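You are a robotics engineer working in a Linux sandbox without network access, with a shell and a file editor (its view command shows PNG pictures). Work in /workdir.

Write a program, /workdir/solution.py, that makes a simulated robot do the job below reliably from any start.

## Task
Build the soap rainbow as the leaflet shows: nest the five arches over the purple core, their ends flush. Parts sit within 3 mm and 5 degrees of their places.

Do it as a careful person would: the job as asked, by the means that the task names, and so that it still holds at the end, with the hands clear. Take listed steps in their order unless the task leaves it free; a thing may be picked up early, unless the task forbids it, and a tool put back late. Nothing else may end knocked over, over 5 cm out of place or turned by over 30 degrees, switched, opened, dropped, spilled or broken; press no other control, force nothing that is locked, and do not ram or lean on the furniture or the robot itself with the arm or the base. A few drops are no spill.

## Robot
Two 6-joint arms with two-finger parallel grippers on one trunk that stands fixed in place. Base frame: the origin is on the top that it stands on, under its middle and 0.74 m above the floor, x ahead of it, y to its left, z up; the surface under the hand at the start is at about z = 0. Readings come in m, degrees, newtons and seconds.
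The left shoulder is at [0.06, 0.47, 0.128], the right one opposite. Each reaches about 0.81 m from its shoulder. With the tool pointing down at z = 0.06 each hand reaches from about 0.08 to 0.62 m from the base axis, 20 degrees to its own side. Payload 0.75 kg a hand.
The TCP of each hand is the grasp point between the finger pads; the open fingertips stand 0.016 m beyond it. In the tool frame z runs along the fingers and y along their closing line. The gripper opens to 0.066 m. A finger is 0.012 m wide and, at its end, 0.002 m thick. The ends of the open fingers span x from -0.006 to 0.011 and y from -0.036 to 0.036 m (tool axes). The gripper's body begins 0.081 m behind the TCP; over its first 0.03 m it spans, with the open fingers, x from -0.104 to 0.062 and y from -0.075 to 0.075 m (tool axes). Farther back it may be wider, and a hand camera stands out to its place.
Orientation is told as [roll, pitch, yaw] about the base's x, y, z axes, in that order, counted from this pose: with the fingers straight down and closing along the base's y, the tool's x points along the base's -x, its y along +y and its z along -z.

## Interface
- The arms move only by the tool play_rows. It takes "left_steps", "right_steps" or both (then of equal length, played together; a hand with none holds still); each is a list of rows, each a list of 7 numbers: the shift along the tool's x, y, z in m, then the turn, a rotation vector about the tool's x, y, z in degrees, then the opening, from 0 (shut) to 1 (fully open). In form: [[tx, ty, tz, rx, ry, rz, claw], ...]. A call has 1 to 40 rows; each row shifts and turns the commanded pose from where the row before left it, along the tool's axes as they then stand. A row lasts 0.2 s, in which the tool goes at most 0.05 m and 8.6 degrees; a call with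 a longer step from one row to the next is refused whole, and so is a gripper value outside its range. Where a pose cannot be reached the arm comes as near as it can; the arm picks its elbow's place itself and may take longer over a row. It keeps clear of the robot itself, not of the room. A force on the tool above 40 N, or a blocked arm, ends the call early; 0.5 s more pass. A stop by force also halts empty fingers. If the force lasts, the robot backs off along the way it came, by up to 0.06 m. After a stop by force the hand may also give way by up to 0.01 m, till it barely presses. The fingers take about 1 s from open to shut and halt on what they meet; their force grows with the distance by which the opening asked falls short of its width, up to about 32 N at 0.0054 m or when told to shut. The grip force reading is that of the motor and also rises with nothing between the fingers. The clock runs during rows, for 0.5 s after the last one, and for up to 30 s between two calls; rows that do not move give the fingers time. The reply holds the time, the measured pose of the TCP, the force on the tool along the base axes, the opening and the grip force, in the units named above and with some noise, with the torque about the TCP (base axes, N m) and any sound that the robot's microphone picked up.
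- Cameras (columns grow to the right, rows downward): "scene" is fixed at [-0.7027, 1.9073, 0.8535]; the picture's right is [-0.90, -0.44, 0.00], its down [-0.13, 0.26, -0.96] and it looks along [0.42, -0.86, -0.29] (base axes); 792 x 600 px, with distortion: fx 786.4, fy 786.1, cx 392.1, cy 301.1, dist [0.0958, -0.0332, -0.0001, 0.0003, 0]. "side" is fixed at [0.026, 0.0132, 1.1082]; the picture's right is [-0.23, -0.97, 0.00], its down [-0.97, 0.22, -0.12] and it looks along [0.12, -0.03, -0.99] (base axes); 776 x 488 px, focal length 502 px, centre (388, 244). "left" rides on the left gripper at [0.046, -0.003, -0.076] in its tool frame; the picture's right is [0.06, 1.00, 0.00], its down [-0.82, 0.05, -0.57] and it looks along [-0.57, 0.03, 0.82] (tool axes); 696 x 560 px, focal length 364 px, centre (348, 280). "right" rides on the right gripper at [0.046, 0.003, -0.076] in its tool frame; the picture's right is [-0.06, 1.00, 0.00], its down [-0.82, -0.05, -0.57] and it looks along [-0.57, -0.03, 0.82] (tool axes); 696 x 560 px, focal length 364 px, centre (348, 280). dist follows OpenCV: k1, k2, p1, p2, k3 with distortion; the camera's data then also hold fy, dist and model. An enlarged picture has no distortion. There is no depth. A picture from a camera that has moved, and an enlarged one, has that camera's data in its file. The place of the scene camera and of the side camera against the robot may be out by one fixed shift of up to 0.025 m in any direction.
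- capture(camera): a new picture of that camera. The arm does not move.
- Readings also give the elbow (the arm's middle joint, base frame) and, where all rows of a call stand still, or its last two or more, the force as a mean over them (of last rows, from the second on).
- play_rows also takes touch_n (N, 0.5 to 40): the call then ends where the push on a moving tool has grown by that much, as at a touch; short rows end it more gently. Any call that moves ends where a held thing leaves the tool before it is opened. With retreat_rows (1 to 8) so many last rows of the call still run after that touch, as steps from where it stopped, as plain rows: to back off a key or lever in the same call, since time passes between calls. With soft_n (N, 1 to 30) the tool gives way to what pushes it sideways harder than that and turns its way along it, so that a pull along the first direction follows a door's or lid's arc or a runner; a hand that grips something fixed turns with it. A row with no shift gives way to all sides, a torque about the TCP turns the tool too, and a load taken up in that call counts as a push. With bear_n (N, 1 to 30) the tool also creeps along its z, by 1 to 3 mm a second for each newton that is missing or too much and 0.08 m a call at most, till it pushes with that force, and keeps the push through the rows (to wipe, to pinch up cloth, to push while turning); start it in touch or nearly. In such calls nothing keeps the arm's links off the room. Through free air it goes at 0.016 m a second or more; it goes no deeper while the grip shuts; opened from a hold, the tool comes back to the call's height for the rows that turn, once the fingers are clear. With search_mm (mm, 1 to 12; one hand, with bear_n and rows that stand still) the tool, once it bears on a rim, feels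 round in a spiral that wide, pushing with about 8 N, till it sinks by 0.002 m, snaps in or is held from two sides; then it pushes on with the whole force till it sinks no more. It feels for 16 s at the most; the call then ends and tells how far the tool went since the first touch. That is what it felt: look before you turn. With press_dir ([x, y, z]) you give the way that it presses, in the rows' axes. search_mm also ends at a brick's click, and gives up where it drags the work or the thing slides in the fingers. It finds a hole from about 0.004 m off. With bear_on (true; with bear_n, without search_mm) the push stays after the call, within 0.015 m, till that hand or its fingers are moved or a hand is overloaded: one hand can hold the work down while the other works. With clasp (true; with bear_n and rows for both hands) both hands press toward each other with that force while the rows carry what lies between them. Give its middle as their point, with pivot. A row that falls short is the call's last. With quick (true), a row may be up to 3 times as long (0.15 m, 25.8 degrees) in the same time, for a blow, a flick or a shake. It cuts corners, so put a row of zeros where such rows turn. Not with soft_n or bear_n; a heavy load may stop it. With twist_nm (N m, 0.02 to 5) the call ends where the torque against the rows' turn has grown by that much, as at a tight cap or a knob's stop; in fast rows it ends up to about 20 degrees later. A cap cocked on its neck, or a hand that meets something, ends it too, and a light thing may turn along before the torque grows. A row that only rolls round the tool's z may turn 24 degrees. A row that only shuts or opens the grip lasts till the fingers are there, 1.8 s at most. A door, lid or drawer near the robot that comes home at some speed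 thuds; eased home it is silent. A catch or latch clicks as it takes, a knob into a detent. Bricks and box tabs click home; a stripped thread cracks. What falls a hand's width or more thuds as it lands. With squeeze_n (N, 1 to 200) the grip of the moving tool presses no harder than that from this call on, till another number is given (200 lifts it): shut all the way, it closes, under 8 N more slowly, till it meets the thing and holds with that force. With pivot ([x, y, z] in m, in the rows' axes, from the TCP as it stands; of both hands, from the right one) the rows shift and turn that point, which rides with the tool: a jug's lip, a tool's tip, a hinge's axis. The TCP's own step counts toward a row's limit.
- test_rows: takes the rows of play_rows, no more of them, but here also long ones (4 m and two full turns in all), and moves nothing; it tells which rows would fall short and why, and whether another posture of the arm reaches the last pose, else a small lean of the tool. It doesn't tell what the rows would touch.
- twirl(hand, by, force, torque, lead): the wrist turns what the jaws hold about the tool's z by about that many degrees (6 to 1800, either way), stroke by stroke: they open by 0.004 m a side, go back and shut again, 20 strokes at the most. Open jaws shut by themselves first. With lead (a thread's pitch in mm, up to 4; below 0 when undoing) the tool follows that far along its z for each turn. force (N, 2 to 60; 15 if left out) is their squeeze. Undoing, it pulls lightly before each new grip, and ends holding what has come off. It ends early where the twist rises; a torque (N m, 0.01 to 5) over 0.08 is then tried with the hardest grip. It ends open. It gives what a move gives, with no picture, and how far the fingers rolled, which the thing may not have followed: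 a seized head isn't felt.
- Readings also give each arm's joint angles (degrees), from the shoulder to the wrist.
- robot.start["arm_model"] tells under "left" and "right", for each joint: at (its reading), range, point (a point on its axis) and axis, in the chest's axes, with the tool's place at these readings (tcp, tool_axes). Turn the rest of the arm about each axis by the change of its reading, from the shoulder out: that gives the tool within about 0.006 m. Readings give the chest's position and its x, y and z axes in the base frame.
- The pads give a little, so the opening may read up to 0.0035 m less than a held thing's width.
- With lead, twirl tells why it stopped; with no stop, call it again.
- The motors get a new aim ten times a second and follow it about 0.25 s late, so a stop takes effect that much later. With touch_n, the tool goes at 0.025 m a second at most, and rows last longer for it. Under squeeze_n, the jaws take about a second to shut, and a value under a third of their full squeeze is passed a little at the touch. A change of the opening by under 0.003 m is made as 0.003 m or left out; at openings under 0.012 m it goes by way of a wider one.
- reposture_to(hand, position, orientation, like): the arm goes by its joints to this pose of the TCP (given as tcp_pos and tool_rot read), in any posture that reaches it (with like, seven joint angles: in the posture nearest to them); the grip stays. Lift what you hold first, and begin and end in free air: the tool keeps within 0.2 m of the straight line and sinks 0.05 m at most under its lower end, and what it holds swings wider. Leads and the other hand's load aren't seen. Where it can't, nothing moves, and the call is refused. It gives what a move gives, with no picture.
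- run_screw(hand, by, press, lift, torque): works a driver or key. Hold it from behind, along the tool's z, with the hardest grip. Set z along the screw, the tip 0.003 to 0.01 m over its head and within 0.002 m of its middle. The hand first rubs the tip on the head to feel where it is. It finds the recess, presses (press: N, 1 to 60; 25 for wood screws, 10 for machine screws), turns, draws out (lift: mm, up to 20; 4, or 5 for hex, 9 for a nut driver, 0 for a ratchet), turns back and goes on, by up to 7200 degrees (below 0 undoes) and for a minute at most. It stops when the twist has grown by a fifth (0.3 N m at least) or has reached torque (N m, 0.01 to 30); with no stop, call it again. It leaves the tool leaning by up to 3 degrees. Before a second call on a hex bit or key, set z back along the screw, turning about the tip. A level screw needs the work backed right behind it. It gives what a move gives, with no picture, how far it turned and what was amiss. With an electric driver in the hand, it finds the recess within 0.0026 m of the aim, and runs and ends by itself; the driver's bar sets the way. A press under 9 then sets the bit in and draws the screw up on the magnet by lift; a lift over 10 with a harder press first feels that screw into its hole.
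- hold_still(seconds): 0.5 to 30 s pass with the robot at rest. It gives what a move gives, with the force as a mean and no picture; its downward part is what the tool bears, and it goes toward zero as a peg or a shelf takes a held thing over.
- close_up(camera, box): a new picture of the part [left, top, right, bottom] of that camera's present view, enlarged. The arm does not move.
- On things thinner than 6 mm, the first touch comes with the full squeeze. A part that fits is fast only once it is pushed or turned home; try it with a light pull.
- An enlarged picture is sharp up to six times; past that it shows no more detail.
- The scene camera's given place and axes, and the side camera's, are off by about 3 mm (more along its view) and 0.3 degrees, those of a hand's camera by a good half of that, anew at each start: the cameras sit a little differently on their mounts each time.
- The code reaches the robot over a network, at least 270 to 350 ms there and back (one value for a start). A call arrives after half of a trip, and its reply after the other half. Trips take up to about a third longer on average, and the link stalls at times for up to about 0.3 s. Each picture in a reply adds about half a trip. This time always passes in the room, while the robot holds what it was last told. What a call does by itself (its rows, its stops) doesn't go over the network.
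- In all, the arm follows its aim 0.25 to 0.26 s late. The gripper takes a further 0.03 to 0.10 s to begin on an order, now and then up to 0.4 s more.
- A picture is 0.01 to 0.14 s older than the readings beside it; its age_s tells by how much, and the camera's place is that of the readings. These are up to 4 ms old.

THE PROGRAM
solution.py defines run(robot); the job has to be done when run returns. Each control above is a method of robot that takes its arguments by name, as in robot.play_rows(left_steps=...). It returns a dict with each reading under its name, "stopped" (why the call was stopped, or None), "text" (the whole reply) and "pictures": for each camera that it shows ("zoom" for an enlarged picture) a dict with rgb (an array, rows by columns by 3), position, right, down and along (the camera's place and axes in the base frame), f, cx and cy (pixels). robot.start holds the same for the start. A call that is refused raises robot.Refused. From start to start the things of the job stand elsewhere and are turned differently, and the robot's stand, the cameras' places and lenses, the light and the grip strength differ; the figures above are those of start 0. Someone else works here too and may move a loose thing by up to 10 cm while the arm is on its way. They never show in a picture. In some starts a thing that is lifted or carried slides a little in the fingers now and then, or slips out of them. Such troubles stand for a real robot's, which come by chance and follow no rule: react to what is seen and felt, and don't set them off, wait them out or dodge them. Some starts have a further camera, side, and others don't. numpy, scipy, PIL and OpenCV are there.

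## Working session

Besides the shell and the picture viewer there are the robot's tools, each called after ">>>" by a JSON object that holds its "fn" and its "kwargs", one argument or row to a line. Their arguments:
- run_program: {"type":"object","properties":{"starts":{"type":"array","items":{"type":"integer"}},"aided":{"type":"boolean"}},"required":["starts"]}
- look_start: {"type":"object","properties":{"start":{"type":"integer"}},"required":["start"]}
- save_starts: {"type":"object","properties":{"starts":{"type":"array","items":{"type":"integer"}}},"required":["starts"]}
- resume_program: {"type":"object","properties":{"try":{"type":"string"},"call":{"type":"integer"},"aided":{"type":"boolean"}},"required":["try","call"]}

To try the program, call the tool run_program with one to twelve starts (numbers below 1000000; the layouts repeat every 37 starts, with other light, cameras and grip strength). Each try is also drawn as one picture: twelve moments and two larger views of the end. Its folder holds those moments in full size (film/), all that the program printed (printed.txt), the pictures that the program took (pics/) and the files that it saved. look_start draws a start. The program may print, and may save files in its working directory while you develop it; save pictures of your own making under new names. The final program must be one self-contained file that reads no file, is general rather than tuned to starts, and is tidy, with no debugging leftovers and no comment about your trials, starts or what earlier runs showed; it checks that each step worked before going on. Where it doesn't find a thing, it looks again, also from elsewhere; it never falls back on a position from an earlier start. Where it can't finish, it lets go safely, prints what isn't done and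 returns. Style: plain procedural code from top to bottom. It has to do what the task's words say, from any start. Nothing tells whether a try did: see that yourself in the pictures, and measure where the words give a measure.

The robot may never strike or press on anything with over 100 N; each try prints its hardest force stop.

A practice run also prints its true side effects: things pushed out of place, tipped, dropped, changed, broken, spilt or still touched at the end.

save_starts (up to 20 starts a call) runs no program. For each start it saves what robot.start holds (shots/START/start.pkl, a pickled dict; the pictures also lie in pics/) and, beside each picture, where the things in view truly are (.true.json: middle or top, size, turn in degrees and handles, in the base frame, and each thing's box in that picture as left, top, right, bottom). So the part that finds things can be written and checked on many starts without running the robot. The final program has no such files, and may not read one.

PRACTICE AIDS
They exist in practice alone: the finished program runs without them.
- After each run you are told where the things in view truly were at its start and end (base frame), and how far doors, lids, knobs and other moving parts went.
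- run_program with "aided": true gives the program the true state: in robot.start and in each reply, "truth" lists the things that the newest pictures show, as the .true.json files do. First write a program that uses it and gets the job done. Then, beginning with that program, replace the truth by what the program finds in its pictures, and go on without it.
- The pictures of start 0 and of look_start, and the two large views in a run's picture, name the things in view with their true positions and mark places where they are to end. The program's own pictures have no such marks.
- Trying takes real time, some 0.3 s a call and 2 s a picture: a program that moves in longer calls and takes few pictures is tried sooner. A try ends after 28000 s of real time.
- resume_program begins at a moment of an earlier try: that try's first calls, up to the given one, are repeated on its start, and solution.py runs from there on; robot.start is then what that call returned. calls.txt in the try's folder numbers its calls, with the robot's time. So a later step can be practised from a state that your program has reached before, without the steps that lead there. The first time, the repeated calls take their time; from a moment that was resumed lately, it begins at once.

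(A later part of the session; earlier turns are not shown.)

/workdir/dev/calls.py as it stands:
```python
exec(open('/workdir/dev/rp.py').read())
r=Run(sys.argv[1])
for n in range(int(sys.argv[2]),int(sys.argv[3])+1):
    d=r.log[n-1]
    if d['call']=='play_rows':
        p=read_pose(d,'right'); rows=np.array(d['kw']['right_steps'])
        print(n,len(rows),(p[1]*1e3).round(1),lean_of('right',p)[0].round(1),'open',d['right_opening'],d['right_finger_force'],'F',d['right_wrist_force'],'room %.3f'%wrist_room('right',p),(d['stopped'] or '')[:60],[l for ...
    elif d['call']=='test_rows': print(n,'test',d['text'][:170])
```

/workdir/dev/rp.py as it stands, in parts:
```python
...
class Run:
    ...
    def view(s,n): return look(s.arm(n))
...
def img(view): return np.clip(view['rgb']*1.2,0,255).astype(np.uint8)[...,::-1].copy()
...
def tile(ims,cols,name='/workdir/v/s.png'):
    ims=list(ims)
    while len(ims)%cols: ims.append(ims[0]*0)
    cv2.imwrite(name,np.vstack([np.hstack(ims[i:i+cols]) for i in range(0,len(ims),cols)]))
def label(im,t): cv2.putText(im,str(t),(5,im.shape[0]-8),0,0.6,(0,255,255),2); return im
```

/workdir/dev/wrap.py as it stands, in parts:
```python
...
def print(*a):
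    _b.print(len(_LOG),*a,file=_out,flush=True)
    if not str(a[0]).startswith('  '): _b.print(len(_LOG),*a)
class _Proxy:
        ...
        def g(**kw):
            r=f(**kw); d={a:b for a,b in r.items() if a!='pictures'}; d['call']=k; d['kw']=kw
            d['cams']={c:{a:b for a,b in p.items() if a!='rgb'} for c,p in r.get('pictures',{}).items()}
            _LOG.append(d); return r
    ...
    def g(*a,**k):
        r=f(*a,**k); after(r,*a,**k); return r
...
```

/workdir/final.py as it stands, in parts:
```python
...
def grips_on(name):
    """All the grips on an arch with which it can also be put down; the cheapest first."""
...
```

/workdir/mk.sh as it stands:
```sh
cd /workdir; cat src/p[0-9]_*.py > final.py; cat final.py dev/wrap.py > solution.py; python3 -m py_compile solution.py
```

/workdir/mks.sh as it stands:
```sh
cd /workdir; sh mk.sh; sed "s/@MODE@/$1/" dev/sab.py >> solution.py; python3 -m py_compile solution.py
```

>>> {"fn": "run_program", "kwargs": {
  "starts": [23,24,25,27],
  "aided": true
}}

```text
start 23: the program ran to its end; ended at 649 s after 217 calls; force stops 0; side effects: none; picture: runs/018_start23/film.png
truly, at the start (base frame, m): blue soap arch middle [0.293, -0.358, 0.013], turned -159.0 degrees; green soap arch middle [0.36, -0.243, 0.017], turned -128.0 degrees; yellow soap arch middle [0.39, -0.344, 0.02], turned 125.0 degrees; orange soap arch middle [0.067, -0.175, 0.024], turned -171.0 degrees; red soap arch middle [0.385, -0.093, 0.027], turned -168.0 degrees; green letter block middle [0.315, 0.35, 0.021], turned -90.0 degrees; purple letter block middle [0.315, 0.32, 0.021], turned -90.0 degrees; orange letter block middle [0.315, 0.29, 0.021], turned -90.0 degrees; stamp leaflet middle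 [0.529, 0.26, 0.133], turned -90.0 degrees; blue letter block middle [0.315, 0.26, 0.021], turned -90.0 degrees; letter rack middle [0.315, 0.26, 0.006], turned -90.0 degrees; yellow letter block middle [0.315, 0.23, 0.021], turned -90.0 degrees; soap stamp body middle [0.217, 0.26, 0.02], turned -90.0 degrees; red letter block middle [0.315, 0.2, 0.021], turned -90.0 degrees; teal letter block middle [0.315, 0.17, 0.021], turned -90.0 degrees; rainbow mould middle [0.24, -0.2, 0.02], turned -90.0 degrees
truly, at the end (base frame, m): blue soap arch middle [0.241, -0.201, 0.033], turned -90.0 degrees; green soap arch middle [0.241, -0.201, 0.037], turned -90.0 degrees; yellow soap arch middle [0.242, -0.201, 0.04], turned 90.0 degrees; orange soap arch middle [0.241, -0.2, 0.044], turned 90.0 degrees; red soap arch middle [0.242, -0.2, 0.047], turned -90.0 degrees; green letter block middle [0.315, 0.35, 0.021], turned -90.0 degrees; purple letter block middle [0.315, 0.32, 0.021], turned -90.0 degrees; orange letter block middle [0.315, 0.29, 0.021], turned -90.0 degrees; blue letter block middle [0.315, 0.26, 0.021], turned -90.0 degrees; soap stamp body middle [0.217, 0.26, 0.02], turned -90.0 degrees; letter rack middle [0.315, 0.26, 0.006], turned -90.0 degrees; yellow letter block middle [0.315, 0.23, 0.021], turned -90.0 degrees; rainbow mould middle [0.241, -0.201, 0.02], turned -90.0 degrees; red letter block middle [0.315, 0.2, 0.021], turned -90.0 degrees; teal letter block middle [0.315, 0.17, 0.021], turned -90.0 degrees; stamp leaflet middle [0.529, 0.26, 0.133], turned -90.0 degrees
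89 The yellow arch is not where it should be; looking for it.
216 The rainbow is built.

start 24: the program ran to its end; ended at 793 s after 265 calls; force stops 0; side effects: none; picture: runs/018_start24/film.png
truly, at the start (base frame, m): blue soap arch middle [0.224, 0.008, 0.013], turned 99.0 degrees; green soap arch middle [0.326, 0.0, 0.017], turned 122.0 degrees; yellow soap arch middle [0.364, -0.211, 0.02], turned 47.0 degrees; orange soap arch middle [0.205, -0.314, 0.024], turned 44.0 degrees; red soap arch middle [0.039, -0.204, 0.027], turned -139.0 degrees; green letter block middle [0.315, 0.4, 0.021], turned -90.0 degrees; purple letter block middle [0.315, 0.37, 0.021], turned -90.0 degrees; stamp leaflet middle [0.529, 0.31, 0.133], turned -90.0 degrees; orange letter block middle [0.315, 0.34, 0.021], turned -90.0 degrees; blue letter block middle [0.315, 0.31, 0.021], turned -90.0 degrees; letter rack middle [0.315, 0.31, 0.006], turned -90.0 degrees; yellow letter block middle [0.315, 0.28, 0.021], turned -90.0 degrees; red letter block middle [0.315, 0.25, 0.021], turned -90.0 degrees; soap stamp body middle [0.217, 0.31, 0.02], turned -90.0 degrees; teal letter block middle [0.315, 0.22, 0.021], turned -90.0 degrees; clamp frame middle [0.29, 0.138, 0.004], turned 0.0 degrees
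truly, at the end (base frame, m): blue soap arch middle [0.239, -0.15, 0.033], turned 90.0 degrees; green soap arch middle [0.24, -0.15, 0.037], turned -90.0 degrees; yellow soap arch middle [0.239, -0.15, 0.04], turned 90.0 degrees; orange soap arch middle [0.239, -0.15, 0.044], turned 90.0 degrees; red soap arch middle [0.24, -0.15, 0.047], turned -90.0 degrees; green letter block middle [0.315, 0.4, 0.021], turned -90.0 degrees; purple letter block middle [0.315, 0.37, 0.021], turned -90.0 degrees; orange letter block middle [0.315, 0.34, 0.021], turned -90.0 degrees; blue letter block middle [0.315, 0.31, 0.021], turned -90.0 degrees; soap stamp body middle [0.217, 0.31, 0.02], turned -90.0 degrees; yellow letter block middle [0.315, 0.28, 0.021], turned -90.0 degrees; letter rack middle [0.315, 0.31, 0.006], turned -90.0 degrees; red letter block middle [0.315, 0.25, 0.021], turned -90.0 degrees; teal letter block middle [0.315, 0.22, 0.021], turned -90.0 degrees; stamp leaflet middle [0.529, 0.31, 0.133], turned -90.0 degrees; rainbow mould middle [0.24, -0.151, 0.02], turned -90.0 degrees
264 The rainbow is built.

start 25: the program ran to its end; ended at 1143 s after 384 calls; force stops 0; side effects: none; picture: runs/018_start25/film.png
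truly, at the start (base frame, m): blue soap arch middle [0.221, -0.292, 0.013], turned -106.0 degrees; green soap arch middle [0.353, 0.068, 0.017], turned -62.0 degrees; yellow soap arch middle [0.153, 0.051, 0.02], turned -85.0 degrees; orange soap arch middle [0.343, -0.277, 0.024], turned 135.0 degrees; red soap arch middle [0.104, -0.079, 0.027], turned -62.0 degrees; green letter block middle [0.315, 0.45, 0.021], turned -90.0 degrees; purple letter block middle [0.315, 0.42, 0.021], turned -90.0 degrees; stamp leaflet middle [0.529, 0.36, 0.133], turned -90.0 degrees; orange letter block middle [0.315, 0.39, 0.021], turned -90.0 degrees; blue letter block middle [0.315, 0.36, 0.021], turned -90.0 degrees; letter rack middle [0.315, 0.36, 0.006], turned -90.0 degrees; yellow letter block middle [0.315, 0.33, 0.021], turned -90.0 degrees; red letter block middle [0.315, 0.3, 0.021], turned -90.0 degrees; teal letter block middle [0.315, 0.27, 0.021], turned -90.0 degrees; soap stamp body middle [0.217, 0.36, 0.02], turned -90.0 degrees; clamp frame middle [0.29, 0.188, 0.004], turned 0.0 degrees
truly, at the end (base frame, m): blue soap arch middle [0.239, -0.1, 0.033], turned -90.0 degrees; green soap arch middle [0.239, -0.1, 0.037], turned 90.0 degrees; yellow soap arch middle [0.239, -0.099, 0.04], turned -90.0 degrees; orange soap arch middle [0.239, -0.099, 0.044], turned -90.0 degrees; red soap arch middle [0.238, -0.1, 0.048], turned -90.0 degrees; orange letter block middle [0.315, 0.39, 0.021], turned -90.0 degrees; purple letter block middle [0.315, 0.42, 0.021], turned -90.0 degrees; blue letter block middle [0.315, 0.36, 0.021], turned -90.0 degrees; green letter block middle [0.315, 0.45, 0.021], turned -90.0 degrees; yellow letter block middle [0.315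, 0.33, 0.021], turned -90.0 degrees; soap stamp body middle [0.217, 0.36, 0.02], turned -90.0 degrees; letter rack middle [0.315, 0.36, 0.006], turned -90.0 degrees; red letter block middle [0.315, 0.3, 0.021], turned -90.0 degrees; teal letter block middle [0.315, 0.27, 0.021], turned -90.0 degrees; stamp leaflet middle [0.529, 0.36, 0.133], turned -90.0 degrees; clamp frame middle [0.29, 0.188, 0.004], turned 0.0 degrees
35 The blue arch is not where it should be; looking for it.
124 move cut short: stopped in row 12 (right hand): the held thing left the tool; the commanded pose is now the measured one
126 The green arch is not where it should be; looking for it.
199 move cut short: stopped in row 17 (right hand): the held thing left the tool; the commanded pose is now the measured one
201 The yellow arch is not where it should be; looking for it.
260 move cut short: stopped in row 7 (right hand): the held thing left the tool; the commanded pose is now the measured one
262 The orange arch is not where it should be; looking for it.
297 move cut short: stopped in row 20 (right hand): the held thing left the tool; the commanded pose is now the measured one
299 The orange arch is not where it should be; looking for it.
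344 move cut short: stopped in row 7 (right hand): the held thing left the tool; the commanded pose is now the measured one
346 The red arch is not where it should be; looking for it.
383 The rainbow is built.

start 27: the program ran to its end; ended at 835 s after 267 calls; force stops 0; side effects: none; picture: runs/018_start27/film.png
truly, at the start (base frame, m): blue soap arch middle [0.077, -0.155, 0.013], turned -13.0 degrees; green soap arch middle [0.123, 0.035, 0.017], turned -158.0 degrees; yellow soap arch middle [0.381, -0.172, 0.02], turned 12.0 degrees; orange soap arch middle [0.283, -0.246, 0.024], turned -144.0 degrees; red soap arch middle [0.341, 0.047, 0.027], turned 150.0 degrees; stamp leaflet middle [0.529, 0.36, 0.133], turned -90.0 degrees; green letter block middle [0.315, 0.45, 0.021], turned -90.0 degrees; purple letter block middle [0.315, 0.42, 0.021], turned -90.0 degrees; orange letter block middle [0.315, 0.39, 0.021], turned -90.0 degrees; blue letter block middle [0.315, 0.36, 0.021], turned -90.0 degrees; yellow letter block middle [0.315, 0.33, 0.021], turned -90.0 degrees; letter rack middle [0.315, 0.36, 0.006], turned -90.0 degrees; red letter block middle [0.315, 0.3, 0.021], turned -90.0 degrees; rainbow leaflet middle [0.567, -0.173, 0.133], turned -84.0 degrees; rainbow mould middle [0.24, -0.1, 0.02], turned -90.0 degrees; teal letter block middle [0.315, 0.27, 0.021], turned -90.0 degrees
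truly, at the end (base frame, m): blue soap arch middle [0.24, -0.099, 0.033], turned 90.0 degrees; green soap arch middle [0.239, -0.099, 0.037], turned -91.0 degrees; yellow soap arch middle [0.239, -0.098, 0.04], turned 89.0 degrees; orange soap arch middle [0.239, -0.098, 0.044], turned -90.0 degrees; red soap arch middle [0.239, -0.098, 0.047], turned -90.0 degrees; orange letter block middle [0.315, 0.39, 0.021], turned -90.0 degrees; purple letter block middle [0.315, 0.42, 0.021], turned -90.0 degrees; blue letter block middle [0.315, 0.36, 0.021], turned -90.0 degrees; green letter block middle [0.315, 0.45, 0.021], turned -90.0 degrees; yellow letter block middle [0.315, 0.33, 0.021], turned -90.0 degrees; soap stamp body middle [0.217, 0.36, 0.02], turned -90.0 degrees; letter rack middle [0.315, 0.36, 0.006], turned -90.0 degrees; red letter block middle [0.315, 0.3, 0.021], turned -90.0 degrees; teal letter block middle [0.315, 0.27, 0.021], turned -90.0 degrees; stamp leaflet middle [0.529, 0.36, 0.133], turned -90.0 degrees; clamp frame middle [0.29, 0.188, 0.004], turned 0.0 degrees
50 The blue arch is not where it should be; looking for it.
266 The rainbow is built.
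```

```bash
cd /workdir && grep -h -A8 "grip [a-z]* l " runs/018_*/dev.txt | cut -c1-150 | grep -v "^--" | head -70; sh mks.sh mould
```

```text
31   grip blue l ('nest', 0, 'lean', [0.0, 0.0, -80.0], 'd', [-0.0, -0.0, 1.0], 'close', [-0.0, -1.0, 0.0], 1.0)
33   again blue ([218.0, -3.0, 15.0], 'yaw104 up[-0.01, 0.01, 1.0]') ([0.224, 0.008, 0.013], 99.0, 0)
38   again blue ([218.0, -1.0, 14.0], 'yaw104 up[-0.02, 0.01, 1.0]') ([0.224, 0.008, 0.013], 99.0, 0)
42   again blue ([218.0, 0.0, 14.0], 'yaw104 up[-0.01, 0.01, 1.0]') ([0.224, 0.008, 0.013], 99.0, 0)
44   held blue ([0.3, 0.9, -0.1], [-0.1, -0.0, -0.2]) 0.0446 ([0.223, 0.008, 0.013], 99.0, 0)
45   spot blue (2, [220.0, 0.0, 8.0], 'yaw90 up[0.0, 0.0, 1.0]', [0.0, -0.0, -90.0])
48   held blue ([0.1, -0.1, -0.1], [-1.0, 1.3, 0.1]) 0.0446 ([0.227, 0.008, 0.031], 86.0, 1)
54   grip blue r ('nest', 1, 'lean', [0.0, 0.0, 90.0], 'd', [-0.0, -0.0, 1.0], 'close', [0.0, 1.0, 0.0], 1.0)
55   grip blue r ('nest', 1, 'lean', [0.0, 0.0, 90.0], 'd', [-0.0, -0.0, 1.0], 'close', [0.0, 1.0, 0.0], 1.0)
85   grip green l ('nest', 1, 'lean', [0.0, 0.0, -56.0], 'd', [-0.0, -0.0, 1.0], 'close', [-0.0, -1.0, 0.0], 1.0)
87   again green ([322.0, -10.0, 16.0], 'yaw126 up[-0.02, 0.04, 1.0]') ([0.326, 0.0, 0.017], 122.0, 0)
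92   again green ([323.0, -6.0, 18.0], 'yaw127 up[0.02, -0.01, 1.0]') ([0.326, 0.0, 0.017], 122.0, 0)
94   again green ([323.0, -6.0, 18.0], 'yaw127 up[0.03, -0.01, 1.0]') ([0.326, 0.0, 0.017], 122.0, 0)
96   held green ([-1.5, -0.2, -0.1], [0.0, -0.5, 0.1]) 0.0443 ([0.327, 0.0, 0.017], 122.0, 0)
97   spot green (2, [260.0, 0.0, 8.0], 'yaw120 up[0.0, 0.0, 1.0]', [-1.0, -0.0, -60.0])
100   held green ([0.3, -0.0, -0.4], [-0.0, 4.0, -0.1]) 0.0443 ([0.265, 0.008, 0.029], 116.0, 2)
106   grip green r ('nest', 1, 'lean', [0.0, 0.0, -60.0], 'd', [-0.0, -0.0, 1.0], 'close', [-0.0, -1.0, 0.0], 1.0)
107   grip green r ('nest', 1, 'lean', [0.0, 0.0, -60.0], 'd', [-0.0, -0.0, 1.0], 'close', [-0.0, -1.0, 0.0], 1.0)
82   grip green l ('nest', 4, 'lean', [0.0, 0.0, -62.0], 'd', [-0.0, -0.0, 1.0], 'close', [-0.0, -1.0, 0.0], 1.0)
84   again green ([351.0, 69.0, 16.0], 'yaw116 up[-0.03, 0.02, 1.0]') ([0.353, 0.068, 0.017], -62.0, 0)
88   again green ([353.0, 72.0, 18.0], 'yaw116 up[0.01, -0.01, 1.0]') ([0.353, 0.068, 0.017], -62.0, 0)
91   again green ([353.0, 71.0, 18.0], 'yaw116 up[0.02, -0.01, 1.0]') ([0.353, 0.068, 0.017], -62.0, 0)
93   held green ([-1.5, -0.4, -0.1], [0.3, -0.5, -0.3]) 0.0446 ([0.353, 0.069, 0.017], -62.0, 0)
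94   spot green (3, [260.0, 40.0, 8.0], 'yaw120 up[0.0, 0.0, 1.0]', [-1.0, -1.0, -60.0])
97   held green ([0.9, -0.1, -5.6], [0.1, 0.9, -0.0]) 0.0446 ([0.259, 0.038, 0.022], -59.0, 1)
103   grip green r ('nest', 1, 'lean', [0.0, 0.0, -60.0], 'd', [-0.0, -0.0, 1.0], 'close', [-0.0, -1.0, 0.0], 1.0)
104   grip green r ('nest', 1, 'lean', [0.0, 0.0, -60.0], 'd', [-0.0, -0.0, 1.0], 'close', [-0.0, -1.0, 0.0], 1.0)
142   grip yellow l ('nest', 6, 'lean', [-0.0, 4.0, -85.0], 'd', [-0.0, -0.07, 1.0], 'close', [-0.0, -1.0, -0.1], 1.0)
144   again yellow ([152.0, 57.0, 23.0], 'yaw93 up[0.01, 0.01, 1.0]') ([0.153, 0.051, 0.02], -85.0, 0)
148   again yellow ([153.0, 55.0, 23.0], 'yaw94 up[0.0, -0.0, 1.0]') ([0.153, 0.051, 0.02], -85.0, 0)
150   again yellow ([153.0, 54.0, 22.0], 'yaw94 up[0.0, -0.0, 1.0]') ([0.153, 0.051, 0.02], -85.0, 0)
152   again yellow ([153.0, 54.0, 22.0], 'yaw94 up[0.0, -0.0, 1.0]') ([0.153, 0.051, 0.02], -85.0, 0)
154   again yellow ([153.0, 53.0, 22.0], 'yaw94 up[0.01, -0.0, 1.0]') ([0.153, 0.051, 0.02], -85.0, 0)
156   held yellow ([0.2, 1.1, -0.2], [-0.0, 0.1, 0.1]) 0.0446 ([0.153, 0.05, 0.02], -85.0, 0)
157   spot yellow (3, [240.0, 40.0, 8.0], 'yaw90 up[0.0, 0.0, 1.0]', [-0.0, 4.0, -90.0])
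160   held yellow ([0.0, -0.0, 0.1], [-0.1, -0.5, 0.0]) 0.0446 ([0.238, 0.036, 0.039], -88.0, 0)
90   grip green l ('move', 37, 'lean', [-5.0, 13.0, 22.0], 'd', [0.24, -0.0, 0.97], 'close', [0.0, 1.0, 0.0], 1.0)
92   again green ([119.0, 33.0, 16.0], 'yaw20 up[-0.0, -0.01, 1.0]') ([0.123, 0.035, 0.017], -158.0, 0)
97   again green ([121.0, 34.0, 16.0], 'yaw21 up[-0.03, 0.0, 1.0]') ([0.123, 0.035, 0.017], -158.0, 0)
99   again green ([122.0, 35.0, 16.0], 'yaw21 up[-0.03, -0.0, 1.0]') ([0.123, 0.035, 0.017], -158.0, 0)
101   held green ([-0.1, 0.4, 0.0], [-0.2, 2.4, -0.1]) 0.0444 ([0.122, 0.036, 0.017], -158.0, 0)
102   spot green (5, [240.0, 40.0, 8.0], 'yaw60 up[0.0, 0.0, 1.0]', [-10.0, 6.0, 60.0])
105   held green ([0.1, 0.1, 0.2], [0.4, -2.2, 0.0]) 0.0444 ([0.239, 0.038, 0.043], -119.0, 3)
111   grip green r ('nest', 1, 'lean', [0.0, 0.0, 60.0], 'd', [-0.0, -0.0, 1.0], 'close', [0.0, 1.0, 0.0], 1.0)
112   grip green r ('nest', 1, 'lean', [0.0, 0.0, 60.0], 'd', [-0.0, -0.0, 1.0], 'close', [0.0, 1.0, 0.0], 1.0)
217   grip red l ('nest', 1, 'lean', [0.0, 0.0, -30.0], 'd', [-0.0, -0.0, 1.0], 'close', [-0.0, -1.0, 0.0], 1.0)
219   again red ([337.0, 45.0, 27.0], 'yaw147 up[0.03, 0.02, 1.0]') ([0.341, 0.047, 0.027], 150.0, 0)
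222   again red ([341.0, 46.0, 27.0], 'yaw148 up[0.0, -0.0, 1.0]') ([0.341, 0.047, 0.027], 150.0, 0)
225   again red ([341.0, 46.0, 26.0], 'yaw148 up[0.02, -0.0, 1.0]') ([0.341, 0.047, 0.027], 150.0, 0)
227   held red ([-0.2, 0.1, 0.1], [-0.1, -0.5, -0.0]) 0.0444 ([0.341, 0.047, 0.027], 150.0, 0)
228   spot red (4, [240.0, 40.0, 8.0], 'yaw180 up[0.0, 0.0, 1.0]', [-0.0, -1.0, -0.0])
231   held red ([0.0, 0.2, -0.0], [0.4, -0.2, -0.1]) 0.0444 ([0.241, 0.04, 0.04], -179.0, 2)
237   grip red r ('nest', 0, 'lean', [0.0, 0.0, -0.0], 'd', [-0.0, -0.0, 1.0], 'close', [-0.0, -1.0, 0.0], 1.0)
238   grip red r ('nest', 0, 'lean', [0.0, 0.0, -0.0], 'd', [-0.0, -0.0, 1.0], 'close', [-0.0, -1.0, 0.0], 1.0)
```

>>> {"fn": "run_program", "kwargs": {
  "starts": [28,29,30,31],
  "aided": true
}}

```text
start 28: the program ran to its end; ended at 1118 s after 416 calls; force stops 0; side effects: none; picture: runs/019_start28/film.png
truly, at the start (base frame, m): blue soap arch middle [0.142, -0.283, 0.013], turned 99.0 degrees; green soap arch middle [0.158, 0.096, 0.017], turned 120.0 degrees; yellow soap arch middle [0.354, 0.033, 0.02], turned 102.0 degrees; orange soap arch middle [0.293, -0.262, 0.024], turned 56.0 degrees; red soap arch middle [0.109, -0.015, 0.027], turned -77.0 degrees; rainbow mould middle [0.24, -0.1, 0.02], turned -90.0 degrees; clamp frame middle [0.29, 0.188, 0.004], turned 0.0 degrees; teal letter block middle [0.315, 0.27, 0.021], turned -90.0 degrees; rainbow leaflet middle [0.556, -0.181, 0.133], turned -87.0 degrees; red letter block middle [0.315, 0.3, 0.021], turned -90.0 degrees; blue letter block middle [0.315, 0.36, 0.021], turned -90.0 degrees; letter rack middle [0.315, 0.36, 0.006], turned -90.0 degrees; soap stamp body middle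 [0.217, 0.36, 0.02], turned -90.0 degrees; stamp leaflet middle [0.529, 0.36, 0.133], turned -90.0 degrees
truly, at the end (base frame, m): blue soap arch middle [0.238, -0.1, 0.033], turned -90.0 degrees; green soap arch middle [0.239, -0.101, 0.037], turned 90.0 degrees; yellow soap arch middle [0.239, -0.101, 0.04], turned -90.0 degrees; orange soap arch middle [0.239, -0.102, 0.044], turned 90.0 degrees; red soap arch middle [0.238, -0.102, 0.047], turned -90.0 degrees; green letter block middle [0.315, 0.45, 0.021], turned -90.0 degrees; yellow letter block middle [0.315, 0.33, 0.021], turned -90.0 degrees; soap stamp body middle [0.217, 0.36, 0.02], turned -90.0 degrees; letter rack middle [0.315, 0.36, 0.006], turned -90.0 degrees; red letter block middle [0.315, 0.3, 0.021], turned -90.0 degrees; teal letter block middle [0.315, 0.27, 0.021], turned -90.0 degrees; stamp leaflet middle [0.529, 0.36, 0.133], turned -90.0 degrees; clamp frame middle [0.29, 0.188, 0.004], turned 0.0 degrees; rainbow mould middle [0.239, -0.101, 0.02], turned -90.0 degrees; rainbow leaflet middle [0.556, -0.181, 0.133], turned -87.0 degrees
39 move cut short: stopped in row 6 (right hand): the held thing left the tool; the commanded pose is now the measured one
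41 The blue arch is not where it should be; looking for it.
88 The green arch is not where it should be; looking for it.
137 move cut short: stopped in row 1 (right hand): the held thing left the tool; the commanded pose is now the measured one
139 The green arch is not where it should be; looking for it.
164 move cut short: stopped in row 9 (right hand): the held thing left the tool; the commanded pose is now the measured one
166 The green arch is not where it should be; looking for it.
230 The yellow arch is not where it should be; looking for it.
282 The orange arch is not where it should be; looking for it.
303 move cut short: stopped in row 5 (right hand): the held thing left the tool; the commanded pose is now the measured one
305 The orange arch is not where it should be; looking for it.
377 The red arch is not where it should be; looking for it.
415 The rainbow is built.

start 29: the program ran to its end; ended at 1519 s after 612 calls; force stops 0; side effects: none; picture: runs/019_start29/film.png
truly, at the start (base frame, m): blue soap arch middle [0.338, -0.229, 0.013], turned 120.0 degrees; green soap arch middle [0.282, -0.32, 0.017], turned -125.0 degrees; yellow soap arch middle [0.133, -0.171, 0.02], turned -100.0 degrees; orange soap arch middle [0.133, -0.312, 0.024], turned 94.0 degrees; red soap arch middle [0.202, 0.085, 0.027], turned -76.0 degrees; stamp leaflet middle [0.529, 0.36, 0.133], turned -90.0 degrees; green letter block middle [0.315, 0.45, 0.021], turned -90.0 degrees; purple letter block middle [0.315, 0.42, 0.021], turned -90.0 degrees; orange letter block middle [0.315, 0.39, 0.021], turned -90.0 degrees; blue letter block middle [0.315, 0.36, 0.021], turned -90.0 degrees; letter rack middle [0.315, 0.36, 0.006], turned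 -90.0 degrees; yellow letter block middle [0.315, 0.33, 0.021], turned -90.0 degrees; red letter block middle [0.315, 0.3, 0.021], turned -90.0 degrees; teal letter block middle [0.315, 0.27, 0.021], turned -90.0 degrees; soap stamp body middle [0.217, 0.36, 0.02], turned -90.0 degrees; rainbow leaflet middle [0.523, -0.147, 0.133], turned -82.0 degrees
truly, at the end (base frame, m): blue soap arch middle [0.241, -0.099, 0.033], turned 90.0 degrees; green soap arch middle [0.241, -0.098, 0.037], turned -90.0 degrees; yellow soap arch middle [0.241, -0.098, 0.04], turned -90.0 degrees; orange soap arch middle [0.24, -0.098, 0.044], turned 90.0 degrees; red soap arch middle [0.356, -0.393, 0.023], turned -155.0 degrees; orange letter block middle [0.315, 0.39, 0.021], turned -90.0 degrees; purple letter block middle [0.315, 0.42, 0.021], turned -90.0 degrees; blue letter block middle [0.315, 0.36, 0.021], turned -90.0 degrees; green letter block middle [0.315, 0.45, 0.021], turned -90.0 degrees; yellow letter block middle [0.315, 0.33, 0.021], turned -90.0 degrees; soap stamp body middle [0.217, 0.36, 0.02], turned -90.0 degrees; letter rack middle [0.315, 0.36, 0.006], turned -90.0 degrees; red letter block middle [0.315, 0.3, 0.021], turned -90.0 degrees; teal letter block middle [0.315, 0.27, 0.021], turned -90.0 degrees; stamp leaflet middle [0.529, 0.36, 0.133], turned -90.0 degrees; clamp frame middle [0.29, 0.188, 0.004], turned 0.0 degrees
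43 The blue arch is not where it should be; looking for it.
92 The green arch is not where it should be; looking for it.
148 The yellow arch is not where it should be; looking for it.
204 The orange arch is not where it should be; looking for it.
267 The red arch is not where it should be; looking for it.
310 The red arch is not where it should be; looking for it.
332 The red arch is not where it should be; looking for it.
354 The red arch is not where it should be; looking for it.
377 The red arch is not where it should be; looking for it.
399 The red arch is not where it should be; looking for it.
421 The red arch is not where it should be; looking for it.
443 The red arch is not where it should be; looking for it.
465 The red arch is not where it should be; looking for it.
488 The red arch is not where it should be; looking for it.
510 The red arch is not where it should be; looking for it.
534 The red arch is not where it should be; looking for it.
557 The red arch is not where it should be; looking for it.
579 The red arch is not where it should be; looking for it.
602 The red arch is not where it should be; looking for it.
611 Not done: red not nested.

start 30: the program ran to its end; ended at 815 s after 326 calls; force stops 0; side effects: none; picture: runs/019_start30/film.png
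truly, at the start (base frame, m): blue soap arch middle [0.18, -0.295, 0.013], turned -151.0 degrees; green soap arch middle [0.075, -0.262, 0.017], turned 8.0 degrees; yellow soap arch middle [0.283, -0.358, 0.02], turned 143.0 degrees; orange soap arch middle [0.391, -0.275, 0.024], turned 72.0 degrees; red soap arch middle [0.258, 0.032, 0.027], turned 113.0 degrees; rainbow mould middle [0.24, -0.15, 0.02], turned -90.0 degrees; clamp frame middle [0.29, 0.138, 0.004], turned 0.0 degrees; teal letter block middle [0.315, 0.22, 0.021], turned -90.0 degrees; red letter block middle [0.315, 0.25, 0.021], turned -90.0 degrees; rainbow leaflet middle [0.578, -0.16, 0.133], turned -87.0 degrees; letter rack middle [0.315, 0.31, 0.006], turned -90.0 degrees; soap stamp body middle [0.217, 0.31, 0.02], turned -90.0 degrees; stamp leaflet middle [0.529, 0.31, 0.133], turned -90.0 degrees
truly, at the end (base frame, m): blue soap arch middle [0.258, -0.27, 0.023], turned 32.0 degrees; green soap arch middle [0.075, -0.262, 0.017], turned 8.0 degrees; yellow soap arch middle [0.283, -0.358, 0.02], turned 143.0 degrees; orange soap arch middle [0.391, -0.275, 0.024], turned 72.0 degrees; red soap arch middle [0.258, 0.032, 0.027], turned 113.0 degrees; soap stamp body middle [0.217, 0.31, 0.02], turned -90.0 degrees; letter rack middle [0.315, 0.31, 0.006], turned -90.0 degrees; red letter block middle [0.315, 0.25, 0.021], turned -90.0 degrees; teal letter block middle [0.315, 0.22, 0.021], turned -90.0 degrees; stamp leaflet middle [0.529, 0.31, 0.133], turned -90.0 degrees; rainbow mould middle [0.24, -0.15, 0.02], turned -90.0 degrees; clamp frame middle [0.29, 0.138, 0.004], turned 0.0 degrees; rainbow leaflet middle [0.578, -0.16, 0.133], turned -87.0 degrees
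36 The blue arch is not where it should be; looking for it.
63 The blue arch is not where it should be; looking for it.
325 Not done: blue, green, yellow, orange, red not nested.

start 31: the program ran to its end; ended at 371 s after 199 calls; force stops 0; side effects: none; picture: runs/019_start31/film.png
truly, at the start (base frame, m): blue soap arch middle [0.386, 0.013, 0.013], turned -50.0 degrees; green soap arch middle [0.101, -0.02, 0.017], turned -34.0 degrees; yellow soap arch middle [0.296, -0.303, 0.02], turned 21.0 degrees; orange soap arch middle [0.087, -0.246, 0.024], turned 169.0 degrees; red soap arch middle [0.294, -0.001, 0.027], turned 81.0 degrees; green letter block middle [0.315, 0.4, 0.021], turned -90.0 degrees; purple letter block middle [0.315, 0.37, 0.021], turned -90.0 degrees; stamp leaflet middle [0.529, 0.31, 0.133], turned -90.0 degrees; orange letter block middle [0.315, 0.34, 0.021], turned -90.0 degrees; blue letter block middle [0.315, 0.31, 0.021], turned -90.0 degrees; letter rack middle [0.315, 0.31, 0.006], turned -90.0 degrees; yellow letter block middle [0.315, 0.28, 0.021], turned -90.0 degrees; red letter block middle [0.315, 0.25, 0.021], turned -90.0 degrees; soap stamp body middle [0.217, 0.31, 0.02], turned -90.0 degrees; teal letter block middle [0.315, 0.22, 0.021], turned -90.0 degrees; clamp frame middle [0.29, 0.138, 0.004], turned 0.0 degrees
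truly, at the end (base frame, m): blue soap arch middle [0.247, -0.236, 0.015], turned 94.0 degrees; green soap arch middle [0.101, -0.02, 0.017], turned -34.0 degrees; yellow soap arch middle [0.296, -0.303, 0.02], turned 21.0 degrees; orange soap arch middle [0.087, -0.246, 0.024], turned 169.0 degrees; red soap arch middle [0.294, -0.001, 0.027], turned 81.0 degrees; green letter block middle [0.315, 0.4, 0.021], turned -90.0 degrees; purple letter block middle [0.315, 0.37, 0.021], turned -90.0 degrees; orange letter block middle [0.315, 0.34, 0.021], turned -90.0 degrees; blue letter block middle [0.315, 0.31, 0.021], turned -90.0 degrees; soap stamp body middle [0.217, 0.31, 0.02], turned -90.0 degrees; yellow letter block middle [0.315, 0.28, 0.021], turned -90.0 degrees; letter rack middle [0.315, 0.31, 0.006], turned -90.0 degrees; red letter block middle [0.315, 0.25, 0.021], turned -90.0 degrees; teal letter block middle [0.315, 0.22, 0.021], turned -90.0 degrees; stamp leaflet middle [0.529, 0.31, 0.133], turned -90.0 degrees; rainbow mould middle [0.24, -0.15, 0.02], turned -90.0 degrees
63 The blue arch is not where it should be; looking for it.
90 The blue arch is not where it should be; looking for it.
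99 The blue arch is not where it should be; looking for it.
108 The blue arch is not where it should be; looking for it.
117 The blue arch is not where it should be; looking for it.
126 The blue arch is not where it should be; looking for it.
135 The blue arch is not where it should be; looking for it.
144 The blue arch is not where it should be; looking for it.
153 The blue arch is not where it should be; looking for it.
162 The blue arch is not where it should be; looking for it.
171 The blue arch is not where it should be; looking for it.
180 The blue arch is not where it should be; looking for it.
189 The blue arch is not where it should be; looking for it.
198 Not done: blue, green, yellow, orange, red not nested.
```

```bash
cd /workdir && f(){ awk -v a=$2 -v b=$3 '$1>=a && $1<=b' runs/019_start$1/dev.txt | grep -v 'not where\|   nest' | awk '!s[$0]++' | cut -c1-165 | sed 's/\.0\b//g'; echo; }; f 29 255 356; f 30 30 135; f 31 50 110; grep -h -A3 DROP runs/019_*/dev.txt | grep ' any' | cut -c1-140| sed 's/\.0\b//g'
```

```text
256   again red ([201, 85, 29], 'yaw104 up[-0, 0.01, 1]') ([0.202, 0.085, 0.027], -76, 0)
260   again red ([201, 85, 29], 'yaw104 up[-0, 0.01, 1]') ([0.202, 0.085, 0.027], -76, 0)
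262   held red ([1.3, -0.6, -0.1], [-0.3, 0.4, -0.1]) 0.0445 ([0.201, 0.085, 0.027], -76, 0)
262   DROP red [228, -107, 96] yaw65 up[-0, 0, 1]
276   any red ([137, -77, 27], 'yaw-90 up[0.1, -0.01, -1]') ([0.138, -0.082, 0.027], -89, 169)
277   grip red r ('move', 344, 'lean', [0, 45, 180], 'd', [-0, -0.71, -0.71], 'close', [1, 0, -0], 0.4)
278   grip red r ('move', 344, 'lean', [0, 45, 180], 'd', [-0, -0.71, -0.71], 'close', [1, 0, -0], 0.4)
280   again red ([138, -77, 33], 'yaw-89 up[0.12, -0.02, -0.99]') ([0.138, -0.082, 0.027], -89, 169)
284   again red ([138, -75, 33], 'yaw-89 up[0.06, -0.02, -1]') ([0.138, -0.082, 0.027], -89, 169)
287   again red ([137, -76, 32], 'yaw-90 up[0.11, -0.01, -0.99]') ([0.138, -0.082, 0.027], -89, 169)
289   held red ([-0.5, -0, -0.3], [-0.1, 0.4, -0.8]) 0.0057 ([0.138, -0.081, 0.027], -89, 168)
290   spot red (11, [280, -320, 22], 'yaw-90 up[0, -1, 0]', [3, -45, 183])
293   held red ([-0.7, 0.4, 6.1], [-0.1, -2.9, 0.2]) 0.0055 ([0.306, -0.307, 0.051], -86, 91)
299   grip red r ('move', 134, 'lean', [-10, 44, 13], 'd', [-0.16, -0.71, 0.69], 'close', [-1, 0, -0.2], 0.4)
300   grip red r ('move', 134, 'lean', [-10, 44, 13], 'd', [-0.16, -0.71, 0.69], 'close', [-1, 0, -0.2], 0.4)
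302   again red ([302, -306, 23], 'yaw-89 up[-0.03, -1, 0.03]') ([0.3, -0.311, 0.023], -88, 90)
306   again red ([301, -307, 23], 'yaw-89 up[-0.02, -1, 0.02]') ([0.3, -0.311, 0.023], -88, 90)
308   again red None ([0.301, -0.312, 0.023], -88, 90)
319   any red ([306, -308, 25], 'yaw90 up[0.03, 1, 0.02]') ([0.301, -0.312, 0.023], -88, 90)
320   grip red r ('move', 141, 'lean', [-10, 44, 13], 'd', [0.16, 0.71, 0.69], 'close', [1, -0, -0.2], 0.4)
321   grip red r ('move', 141, 'lean', [-10, 44, 13], 'd', [0.16, 0.71, 0.69], 'close', [1, -0, -0.2], 0.4)
323   again red ([302, -308, 23], 'yaw91 up[0.03, 1, 0.02]') ([0.301, -0.312, 0.023], -88, 90)
326   again red ([302, -308, 23], 'yaw90 up[0.02, 1, 0.02]') ([0.301, -0.312, 0.023], -88, 90)
328   again red ([303, -311, 23], 'yaw89 up[0.02, 1, 0.02]') ([0.302, -0.315, 0.023], -89, 90)
330   held red None 0.009 ([0.309, -0.315, 0.023], -101, 90)
341   any red ([315, -311, 25], 'yaw79 up[0.02, 1, 0.01]') ([0.309, -0.315, 0.023], -101, 90)
342   grip red r ('move', 149, 'lean', [-1, 45, 2], 'd', [0.16, 0.71, 0.69], 'close', [1, -0, -0.2], 0.4)
343   grip red r ('move', 149, 'lean', [-1, 45, 2], 'd', [0.16, 0.71, 0.69], 'close', [1, -0, -0.2], 0.4)
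345   again red ([312, -311, 23], 'yaw78 up[0.03, 1, 0.01]') ([0.309, -0.315, 0.023], -101, 90)
348   again red ([312, -311, 24], 'yaw78 up[0.03, 1, 0.02]') ([0.309, -0.315, 0.023], -101, 90)
350   again red ([312, -314, 24], 'yaw77 up[0.02, 1, 0.02]') ([0.31, -0.318, 0.023], -101, 90)
352   held red None 0.0088 ([0.316, -0.32, 0.023], -112, 90)

30   again blue ([179, -297, 13], 'yaw29 up[0.04, 0, 1]') ([0.18, -0.295, 0.013], -151, 0)
34   again blue ([280, -285, 11], 'yaw31 up[-0, 0, 1]') ([0.277, -0.281, 0.013], -149, 0)
45   any blue ([279, -282, 14], 'yaw-153 up[-0, 0, 1]') ([0.277, -0.281, 0.013], -149, 0)
46   grip blue r ('nest', 20, 'lean', [0, 0, 27], 'd', [-0, -0, 1], 'close', [-0, -1, 0], 0.85)
47   grip blue r ('nest', 20, 'lean', [0, 0, 27], 'd', [-0, -0, 1], 'close', [-0, -1, 0], 0.85)
49   again blue ([277, -282, 14], 'yaw-149 up[-0.03, -0, 1]') ([0.277, -0.281, 0.013], -149, 0)
53   again blue ([277, -283, 13], 'yaw-150 up[-0.01, 0.01, 1]') ([0.277, -0.281, 0.013], -149, 0)
56   again blue ([277, -284, 13], 'yaw-150 up[-0.02, 0.03, 1]') ([0.277, -0.281, 0.013], -149, 0)
58   held blue ([0.1, -0.6, 0.1], [0.1, 1.2, 0]) 0.0447 ([0.277, -0.281, 0.013], -149, 0)
58   DROP blue [191, -117, 67] yaw98 up[-0, 0, 1]
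72   any blue ([133, -120, 10], 'yaw-91 up[0.18, -0.01, -0.98]') ([0.133, -0.118, 0.013], -89, 169)
73   grip blue r ('move', 275, 'lean', [1, 45, 179], 'd', [-0, -0.71, -0.71], 'close', [1, 0, -0], 0.82)
74   grip blue r ('move', 275, 'lean', [1, 45, 179], 'd', [-0, -0.71, -0.71], 'close', [1, 0, -0], 0.82)
76   again blue ([132, -117, 15], 'yaw-90 up[0.06, 0.01, -1]') ([0.133, -0.118, 0.013], -89, 169)
80   again blue ([134, -117, 16], 'yaw-90 up[0.06, 0, -1]') ([0.133, -0.118, 0.013], -89, 169)
83   again blue ([135, -117, 17], 'yaw-90 up[0.12, -0, -0.99]') ([0.133, -0.118, 0.013], -89, 169)
85   held blue ([-0.1, -0.7, 0.4], [0.1, 2.4, -0]) 0.0354 ([0.133, -0.118, 0.013], -89, 171)
86   spot blue (10, [260, -280, 22], 'yaw30 up[0, -1, 0]', [36, 26, -54])
90   held blue ([0, -0.3, 0.1], [0.1, 0.4, -0]) 0.0354 ([0.252, -0.274, 0.046], 31, 90)
96   grip blue r ('move', 207, 'lean', [-26, -15, -60], 'd', [-0, -0.87, 0.5], 'close', [1, -0, -0], 0.82)
97   grip blue r ('move', 207, 'lean', [-26, -15, -60], 'd', [-0, -0.87, 0.5], 'close', [1, -0, -0], 0.82)
99   again blue ([254, -281, 21], 'yaw30 up[-0.01, -1, -0.01]') ([0.256, -0.275, 0.023], 31, 90)
103   again blue ([254, -280, 21], 'yaw30 up[-0, -1, -0.01]') ([0.256, -0.275, 0.023], 31, 90)
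105   again blue ([255, -280, 22], 'yaw29 up[-0, -1, -0.01]') ([0.256, -0.275, 0.023], 31, 90)
107   held blue ([1.3, 0.3, 0.7], [-0.3, 0.2, 0]) 0.0354 ([0.256, -0.275, 0.023], 31, 90)
108   spot blue (0, [260, -280, 22], 'yaw30 up[0, -1, 0]', [-25, -15, -59])
111   held blue ([-0, -0, 0.1], [-0.2, -0.2, -0.3]) 0.0354 ([0.257, -0.272, 0.04], 32, 90)
116   grip blue r ('move', 207, 'lean', [-26, -15, -60], 'd', [-0, -0.87, 0.5], 'close', [1, -0, -0], 0.82)
117   grip blue r ('move', 207, 'lean', [-26, -15, -60], 'd', [-0, -0.87, 0.5], 'close', [1, -0, -0], 0.82)
119   again blue ([258, -275, 21], 'yaw31 up[-0.01, -1, -0.01]') ([0.259, -0.269, 0.023], 32, 90)
122   again blue ([258, -275, 21], 'yaw31 up[-0.01, -1, -0.01]') ([0.259, -0.269, 0.023], 32, 90)
124   again blue ([258, -274, 22], 'yaw30 up[-0, -1, -0.01]') ([0.259, -0.269, 0.023], 32, 90)
126   held blue ([1.2, -0.2, 0.1], [-0.4, -0.3, 0.1]) 0.0354 ([0.26, -0.269, 0.023], 33, 90)
127   spot blue (0, [260, -280, 22], 'yaw30 up[0, -1, 0]', [-26, -15, -60])
130   held blue ([0, 0, 0], [-0.1, 0.1, -0.2]) 0.0354 ([0.259, -0.268, 0.041], 32, 89)
135   grip blue r ('move', 207, 'lean', [-26, -15, -60], 'd', [-0, -0.87, 0.5], 'close', [1, -0, -0], 0.82)

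50   again blue ([357, -37, 11], 'yaw150 up[0.04, 0, 1]') ([0.358, -0.037, 0.013], -29, 0)
54   again blue ([358, -37, 13], 'yaw150 up[-0, 0, 1]') ([0.358, -0.037, 0.013], -29, 0)
56   again blue ([358, -37, 13], 'yaw150 up[0, -0, 1]') ([0.358, -0.037, 0.013], -29, 0)
58   held blue ([-0.1, -1.8, 0], [-0.4, 0, 0]) 0.0446 ([0.359, -0.036, 0.013], -29, 0)
58   DROP blue [218, -168, 66] yaw107 up[-0, 0, 1]
72   any blue None ([0.247, -0.236, 0.015], 94, 128)
86   survey {'green': [101, -20], 'yellow': [297, -300], 'orange': [86, -245], 'red': [297, -2], 'blue': [248, -234]} leaflet [439, 439, 440.
87   grip blue r ('nest', 54, 'lean', [0, 0, 92], 'd', [-0, -0, 1], 'close', [0, 1, 0], 1)
88   grip blue r ('nest', 54, 'lean', [0, 0, 92], 'd', [-0, -0, 1], 'close', [0, 1, 0], 1)
90   again blue None ([0.247, -0.236, 0.015], 94, 128)
99   any blue ([246, -234, 15], 'yaw-86 up[-0.8, -0.02, -0.6]') ([0.247, -0.236, 0.015], 94, 128)
99   grip blue r None
108   any blue ([245, -235, 14], 'yaw-85 up[-0.8, -0.02, -0.6]') ([0.247, -0.236, 0.015], 94, 128)
108   grip blue r None

50   any blue ([143, -287, 7], 'yaw98 up[-0.04, -0, 1]') ([0.139, -0.285, 0.013], 97, 0)
148   any green ([248, 43, 8], 'yaw-45 up[-0, 0, 1]') ([0.254, 0.04, 0.017], 135, 0)
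239   any yellow ([249, -180, 26], 'yaw95 up[0.37, 0.04, 0.93]') ([0.252, -0.179, 0.032], -85, 26)
291   any orange ([188, -175, 29], 'yaw-115 up[-0.29, 0.02, 0.96]') ([0.188, -0.174, 0.035], 64, 20)
386   any red ([205, -182, 42], 'yaw-106 up[-0.54, 0.02, 0.84]') ([0.203, -0.182, 0.047], -107, 33)
52   any blue ([197, -137, 39], 'yaw-83 up[-0, 0, 1]') ([0.199, -0.139, 0.038], 97, 0)
101   any green ([259, -61, 52], 'yaw113 up[-0.46, -0.04, 0.89]') ([0.259, -0.063, 0.051], -63, 27)
157   any yellow ([235, -175, 35], 'yaw78 up[0.45, -0.01, 0.89]') ([0.235, -0.178, 0.032], -102, 26)
213   any orange ([208, -179, 37], 'yaw71 up[0.33, 0.01, 0.94]') ([0.21, -0.179, 0.035], 72, 20)
276   any red ([137, -77, 27], 'yaw-90 up[0.1, -0.01, -1]') ([0.138, -0.082, 0.027], -89, 169)
72   any blue ([133, -120, 10], 'yaw-91 up[0.18, -0.01, -0.98]') ([0.133, -0.118, 0.013], -89, 169)
72   any blue None ([0.247, -0.236, 0.015], 94, 128)
```

```bash
cd /workdir && cat > /tmp/t.py <<'E'
exec(open('/workdir/dev/rp.py').read())
for n in ('blue','green','yellow','red'):
    print(n,[(round(g['cost']),np.round(-g['pose'][0][:,2],2).tolist()) for g in grips_on(n) if abs(g['pose'][0][0,1])>.9][:40:2])
r=Run('019_start30')
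for n in range(95,98): print(r.log[n-1]['call'],r.log[n-1]['text'][:200])
r=Run('019_start29')
ims=[]
for n in (323,326,328,330):
    v=r.view(n); ims.append(label(cv2.resize(img(v),None,fx=.8,fy=.8),n))
tile(ims,2)
E
python3 /tmp/t.py; python3 dev/calls.py 019_start29 322 331 | cut -c1-130
```

```text
blue [(30, [-0.0, -0.0, 1.0]), (40, [-0.0, -0.26, 0.97]), (40, [-0.0, -0.26, 0.97]), (51, [-0.0, -0.5, 0.87]), (51, [-0.0, -0.5, 0.87]), (62, [-0.0, -0.71, 0.71]), (207, [-0.0, -0.87, 0.5]), (207, [-0.0, -0.87, 0.5]), (218, [-0.0, -0.97, 0.26]), (218, [-0.0, -0.97, 0.26]), (228, [-0.0, -1.0, 0.0]), (228, [-0.0, -1.0, 0.0]), (238, [-0.0, -0.97, -0.26]), (238, [-0.0, -0.97, -0.26]), (249, [-0.0, -0.87, -0.5]), (249, [-0.0, -0.87, -0.5]), (260, [-0.0, -0.71, -0.71]), (260, [-0.0, -0.71, -0.71]), (405, [-0.0, -0.5, -0.87]), (405, [-0.0, -0.5, -0.87])]
green [(30, [-0.0, -0.0, 1.0]), (40, [-0.0, -0.26, 0.97]), (40, [-0.0, -0.26, 0.97]), (51, [-0.0, -0.5, 0.87]), (51, [-0.0, -0.5, 0.87]), (62, [-0.0, -0.71, 0.71]), (207, [-0.0, -0.87, 0.5]), (207, [-0.0, -0.87, 0.5]), (218, [-0.0, -0.97, 0.26]), (218, [-0.0, -0.97, 0.26]), (228, [-0.0, -1.0, 0.0]), (228, [-0.0, -1.0, 0.0]), (238, [-0.0, -0.97, -0.26]), (238, [-0.0, -0.97, -0.26]), (249, [-0.0, -0.87, -0.5]), (249, [-0.0, -0.87, -0.5]), (260, [-0.0, -0.71, -0.71]), (260, [-0.0, -0.71, -0.71]), (405, [-0.0, -0.5, -0.87]), (405, [-0.0, -0.5, -0.87])]
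yellow [(132, [0.16, -0.71, 0.69]), (132, [-0.16, -0.71, 0.69]), (277, [-0.0, -0.87, 0.5]), (277, [-0.0, -0.87, 0.5]), (277, [-0.0, -0.87, 0.5]), (277, [-0.0, -0.87, 0.5]), (288, [-0.0, -0.97, 0.26]), (288, [-0.0, -0.97, 0.26]), (288, [-0.0, -0.97, 0.26]), (288, [-0.0, -0.97, 0.26]), (298, [-0.0, -1.0, 0.0]), (298, [-0.0, -1.0, 0.0]), (298, [-0.0, -1.0, 0.0]), (298, [-0.0, -1.0, 0.0]), (308, [-0.0, -0.97, -0.26]), (308, [-0.0, -0.97, -0.26]), (308, [-0.0, -0.97, -0.26]), (308, [-0.0, -0.97, -0.26]), (319, [-0.0, -0.87, -0.5]), (319, [-0.0, -0.87, -0.5])]
red [(132, [0.16, -0.71, 0.69]), (132, [-0.16, -0.71, 0.69]), (277, [-0.0, -0.87, 0.5]), (277, [-0.0, -0.87, 0.5]), (277, [-0.0, -0.87, 0.5]), (277, [-0.0, -0.87, 0.5]), (288, [-0.0, -0.97, 0.26]), (288, [-0.0, -0.97, 0.26]), (288, [-0.0, -0.97, 0.26]), (288, [-0.0, -0.97, 0.26]), (298, [-0.0, -1.0, 0.0]), (298, [-0.0, -1.0, 0.0]), (298, [-0.0, -1.0, 0.0]), (298, [-0.0, -1.0, 0.0]), (308, [-0.0, -0.97, -0.26]), (308, [-0.0, -0.97, -0.26]), (308, [-0.0, -0.97, -0.26]), (308, [-0.0, -0.97, -0.26]), (319, [-0.0, -0.87, -0.5]), (319, [-0.0, -0.87, -0.5])]
play_rows clock: 223.3
left_tcp_pos: [0.2668, 0.4024, 0.2477]
left_tool_rot: [-1.2, 0.1, 0.2]
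left_wrist_force: [-0.1, 0.5, 0.5]
left_torque: [-0.01, 0.0, -0.01]
left_opening: 0.0661
left_finger_force: 0.1
left
test_rows every row is in reach
test_rows every row is in reach
322 16 [ 368.4 -333.   114.4] [-8.5 45.1 13.7] open 0.026 0.1 F [-0.1, -0.6, 5.6] room 0.046  ["right joints allow a turn about th
324 6 [ 329.8 -343.6   70.6] [-8.2 45.4 13.9] open 0.026 0.0 F [11.9, 3.6, -3.8] room 0.086  ["right joints allow a turn about the
325 28 [ 322.9 -344.1   67.3] [-8.2 44.8 14.6] open 0.026 0.0 F [5.4, 1.8, -0.5] room 0.092  ["right joints allow a turn about the
327 33 [ 301.5 -348.2   44.4] [-7.9 44.7 13.8] open 0.026 0.0 F [2.8, 1.1, -1.9] room 0.113  ["right joints allow a turn about the
329 7 [ 301.2 -348.    44.7] [-7.9 44.8 13.8] open 0.009 20.0 F [3.0, 2.1, 0.3] room 0.112  ["right joints allow a turn about the 
331 7 [ 301.2 -348.2   44.6] [-7.9 44.7 13.8] open 0.026 0.0 F [3.2, 1.4, -1.5] room 0.113  ["right joints allow a turn about the 
```

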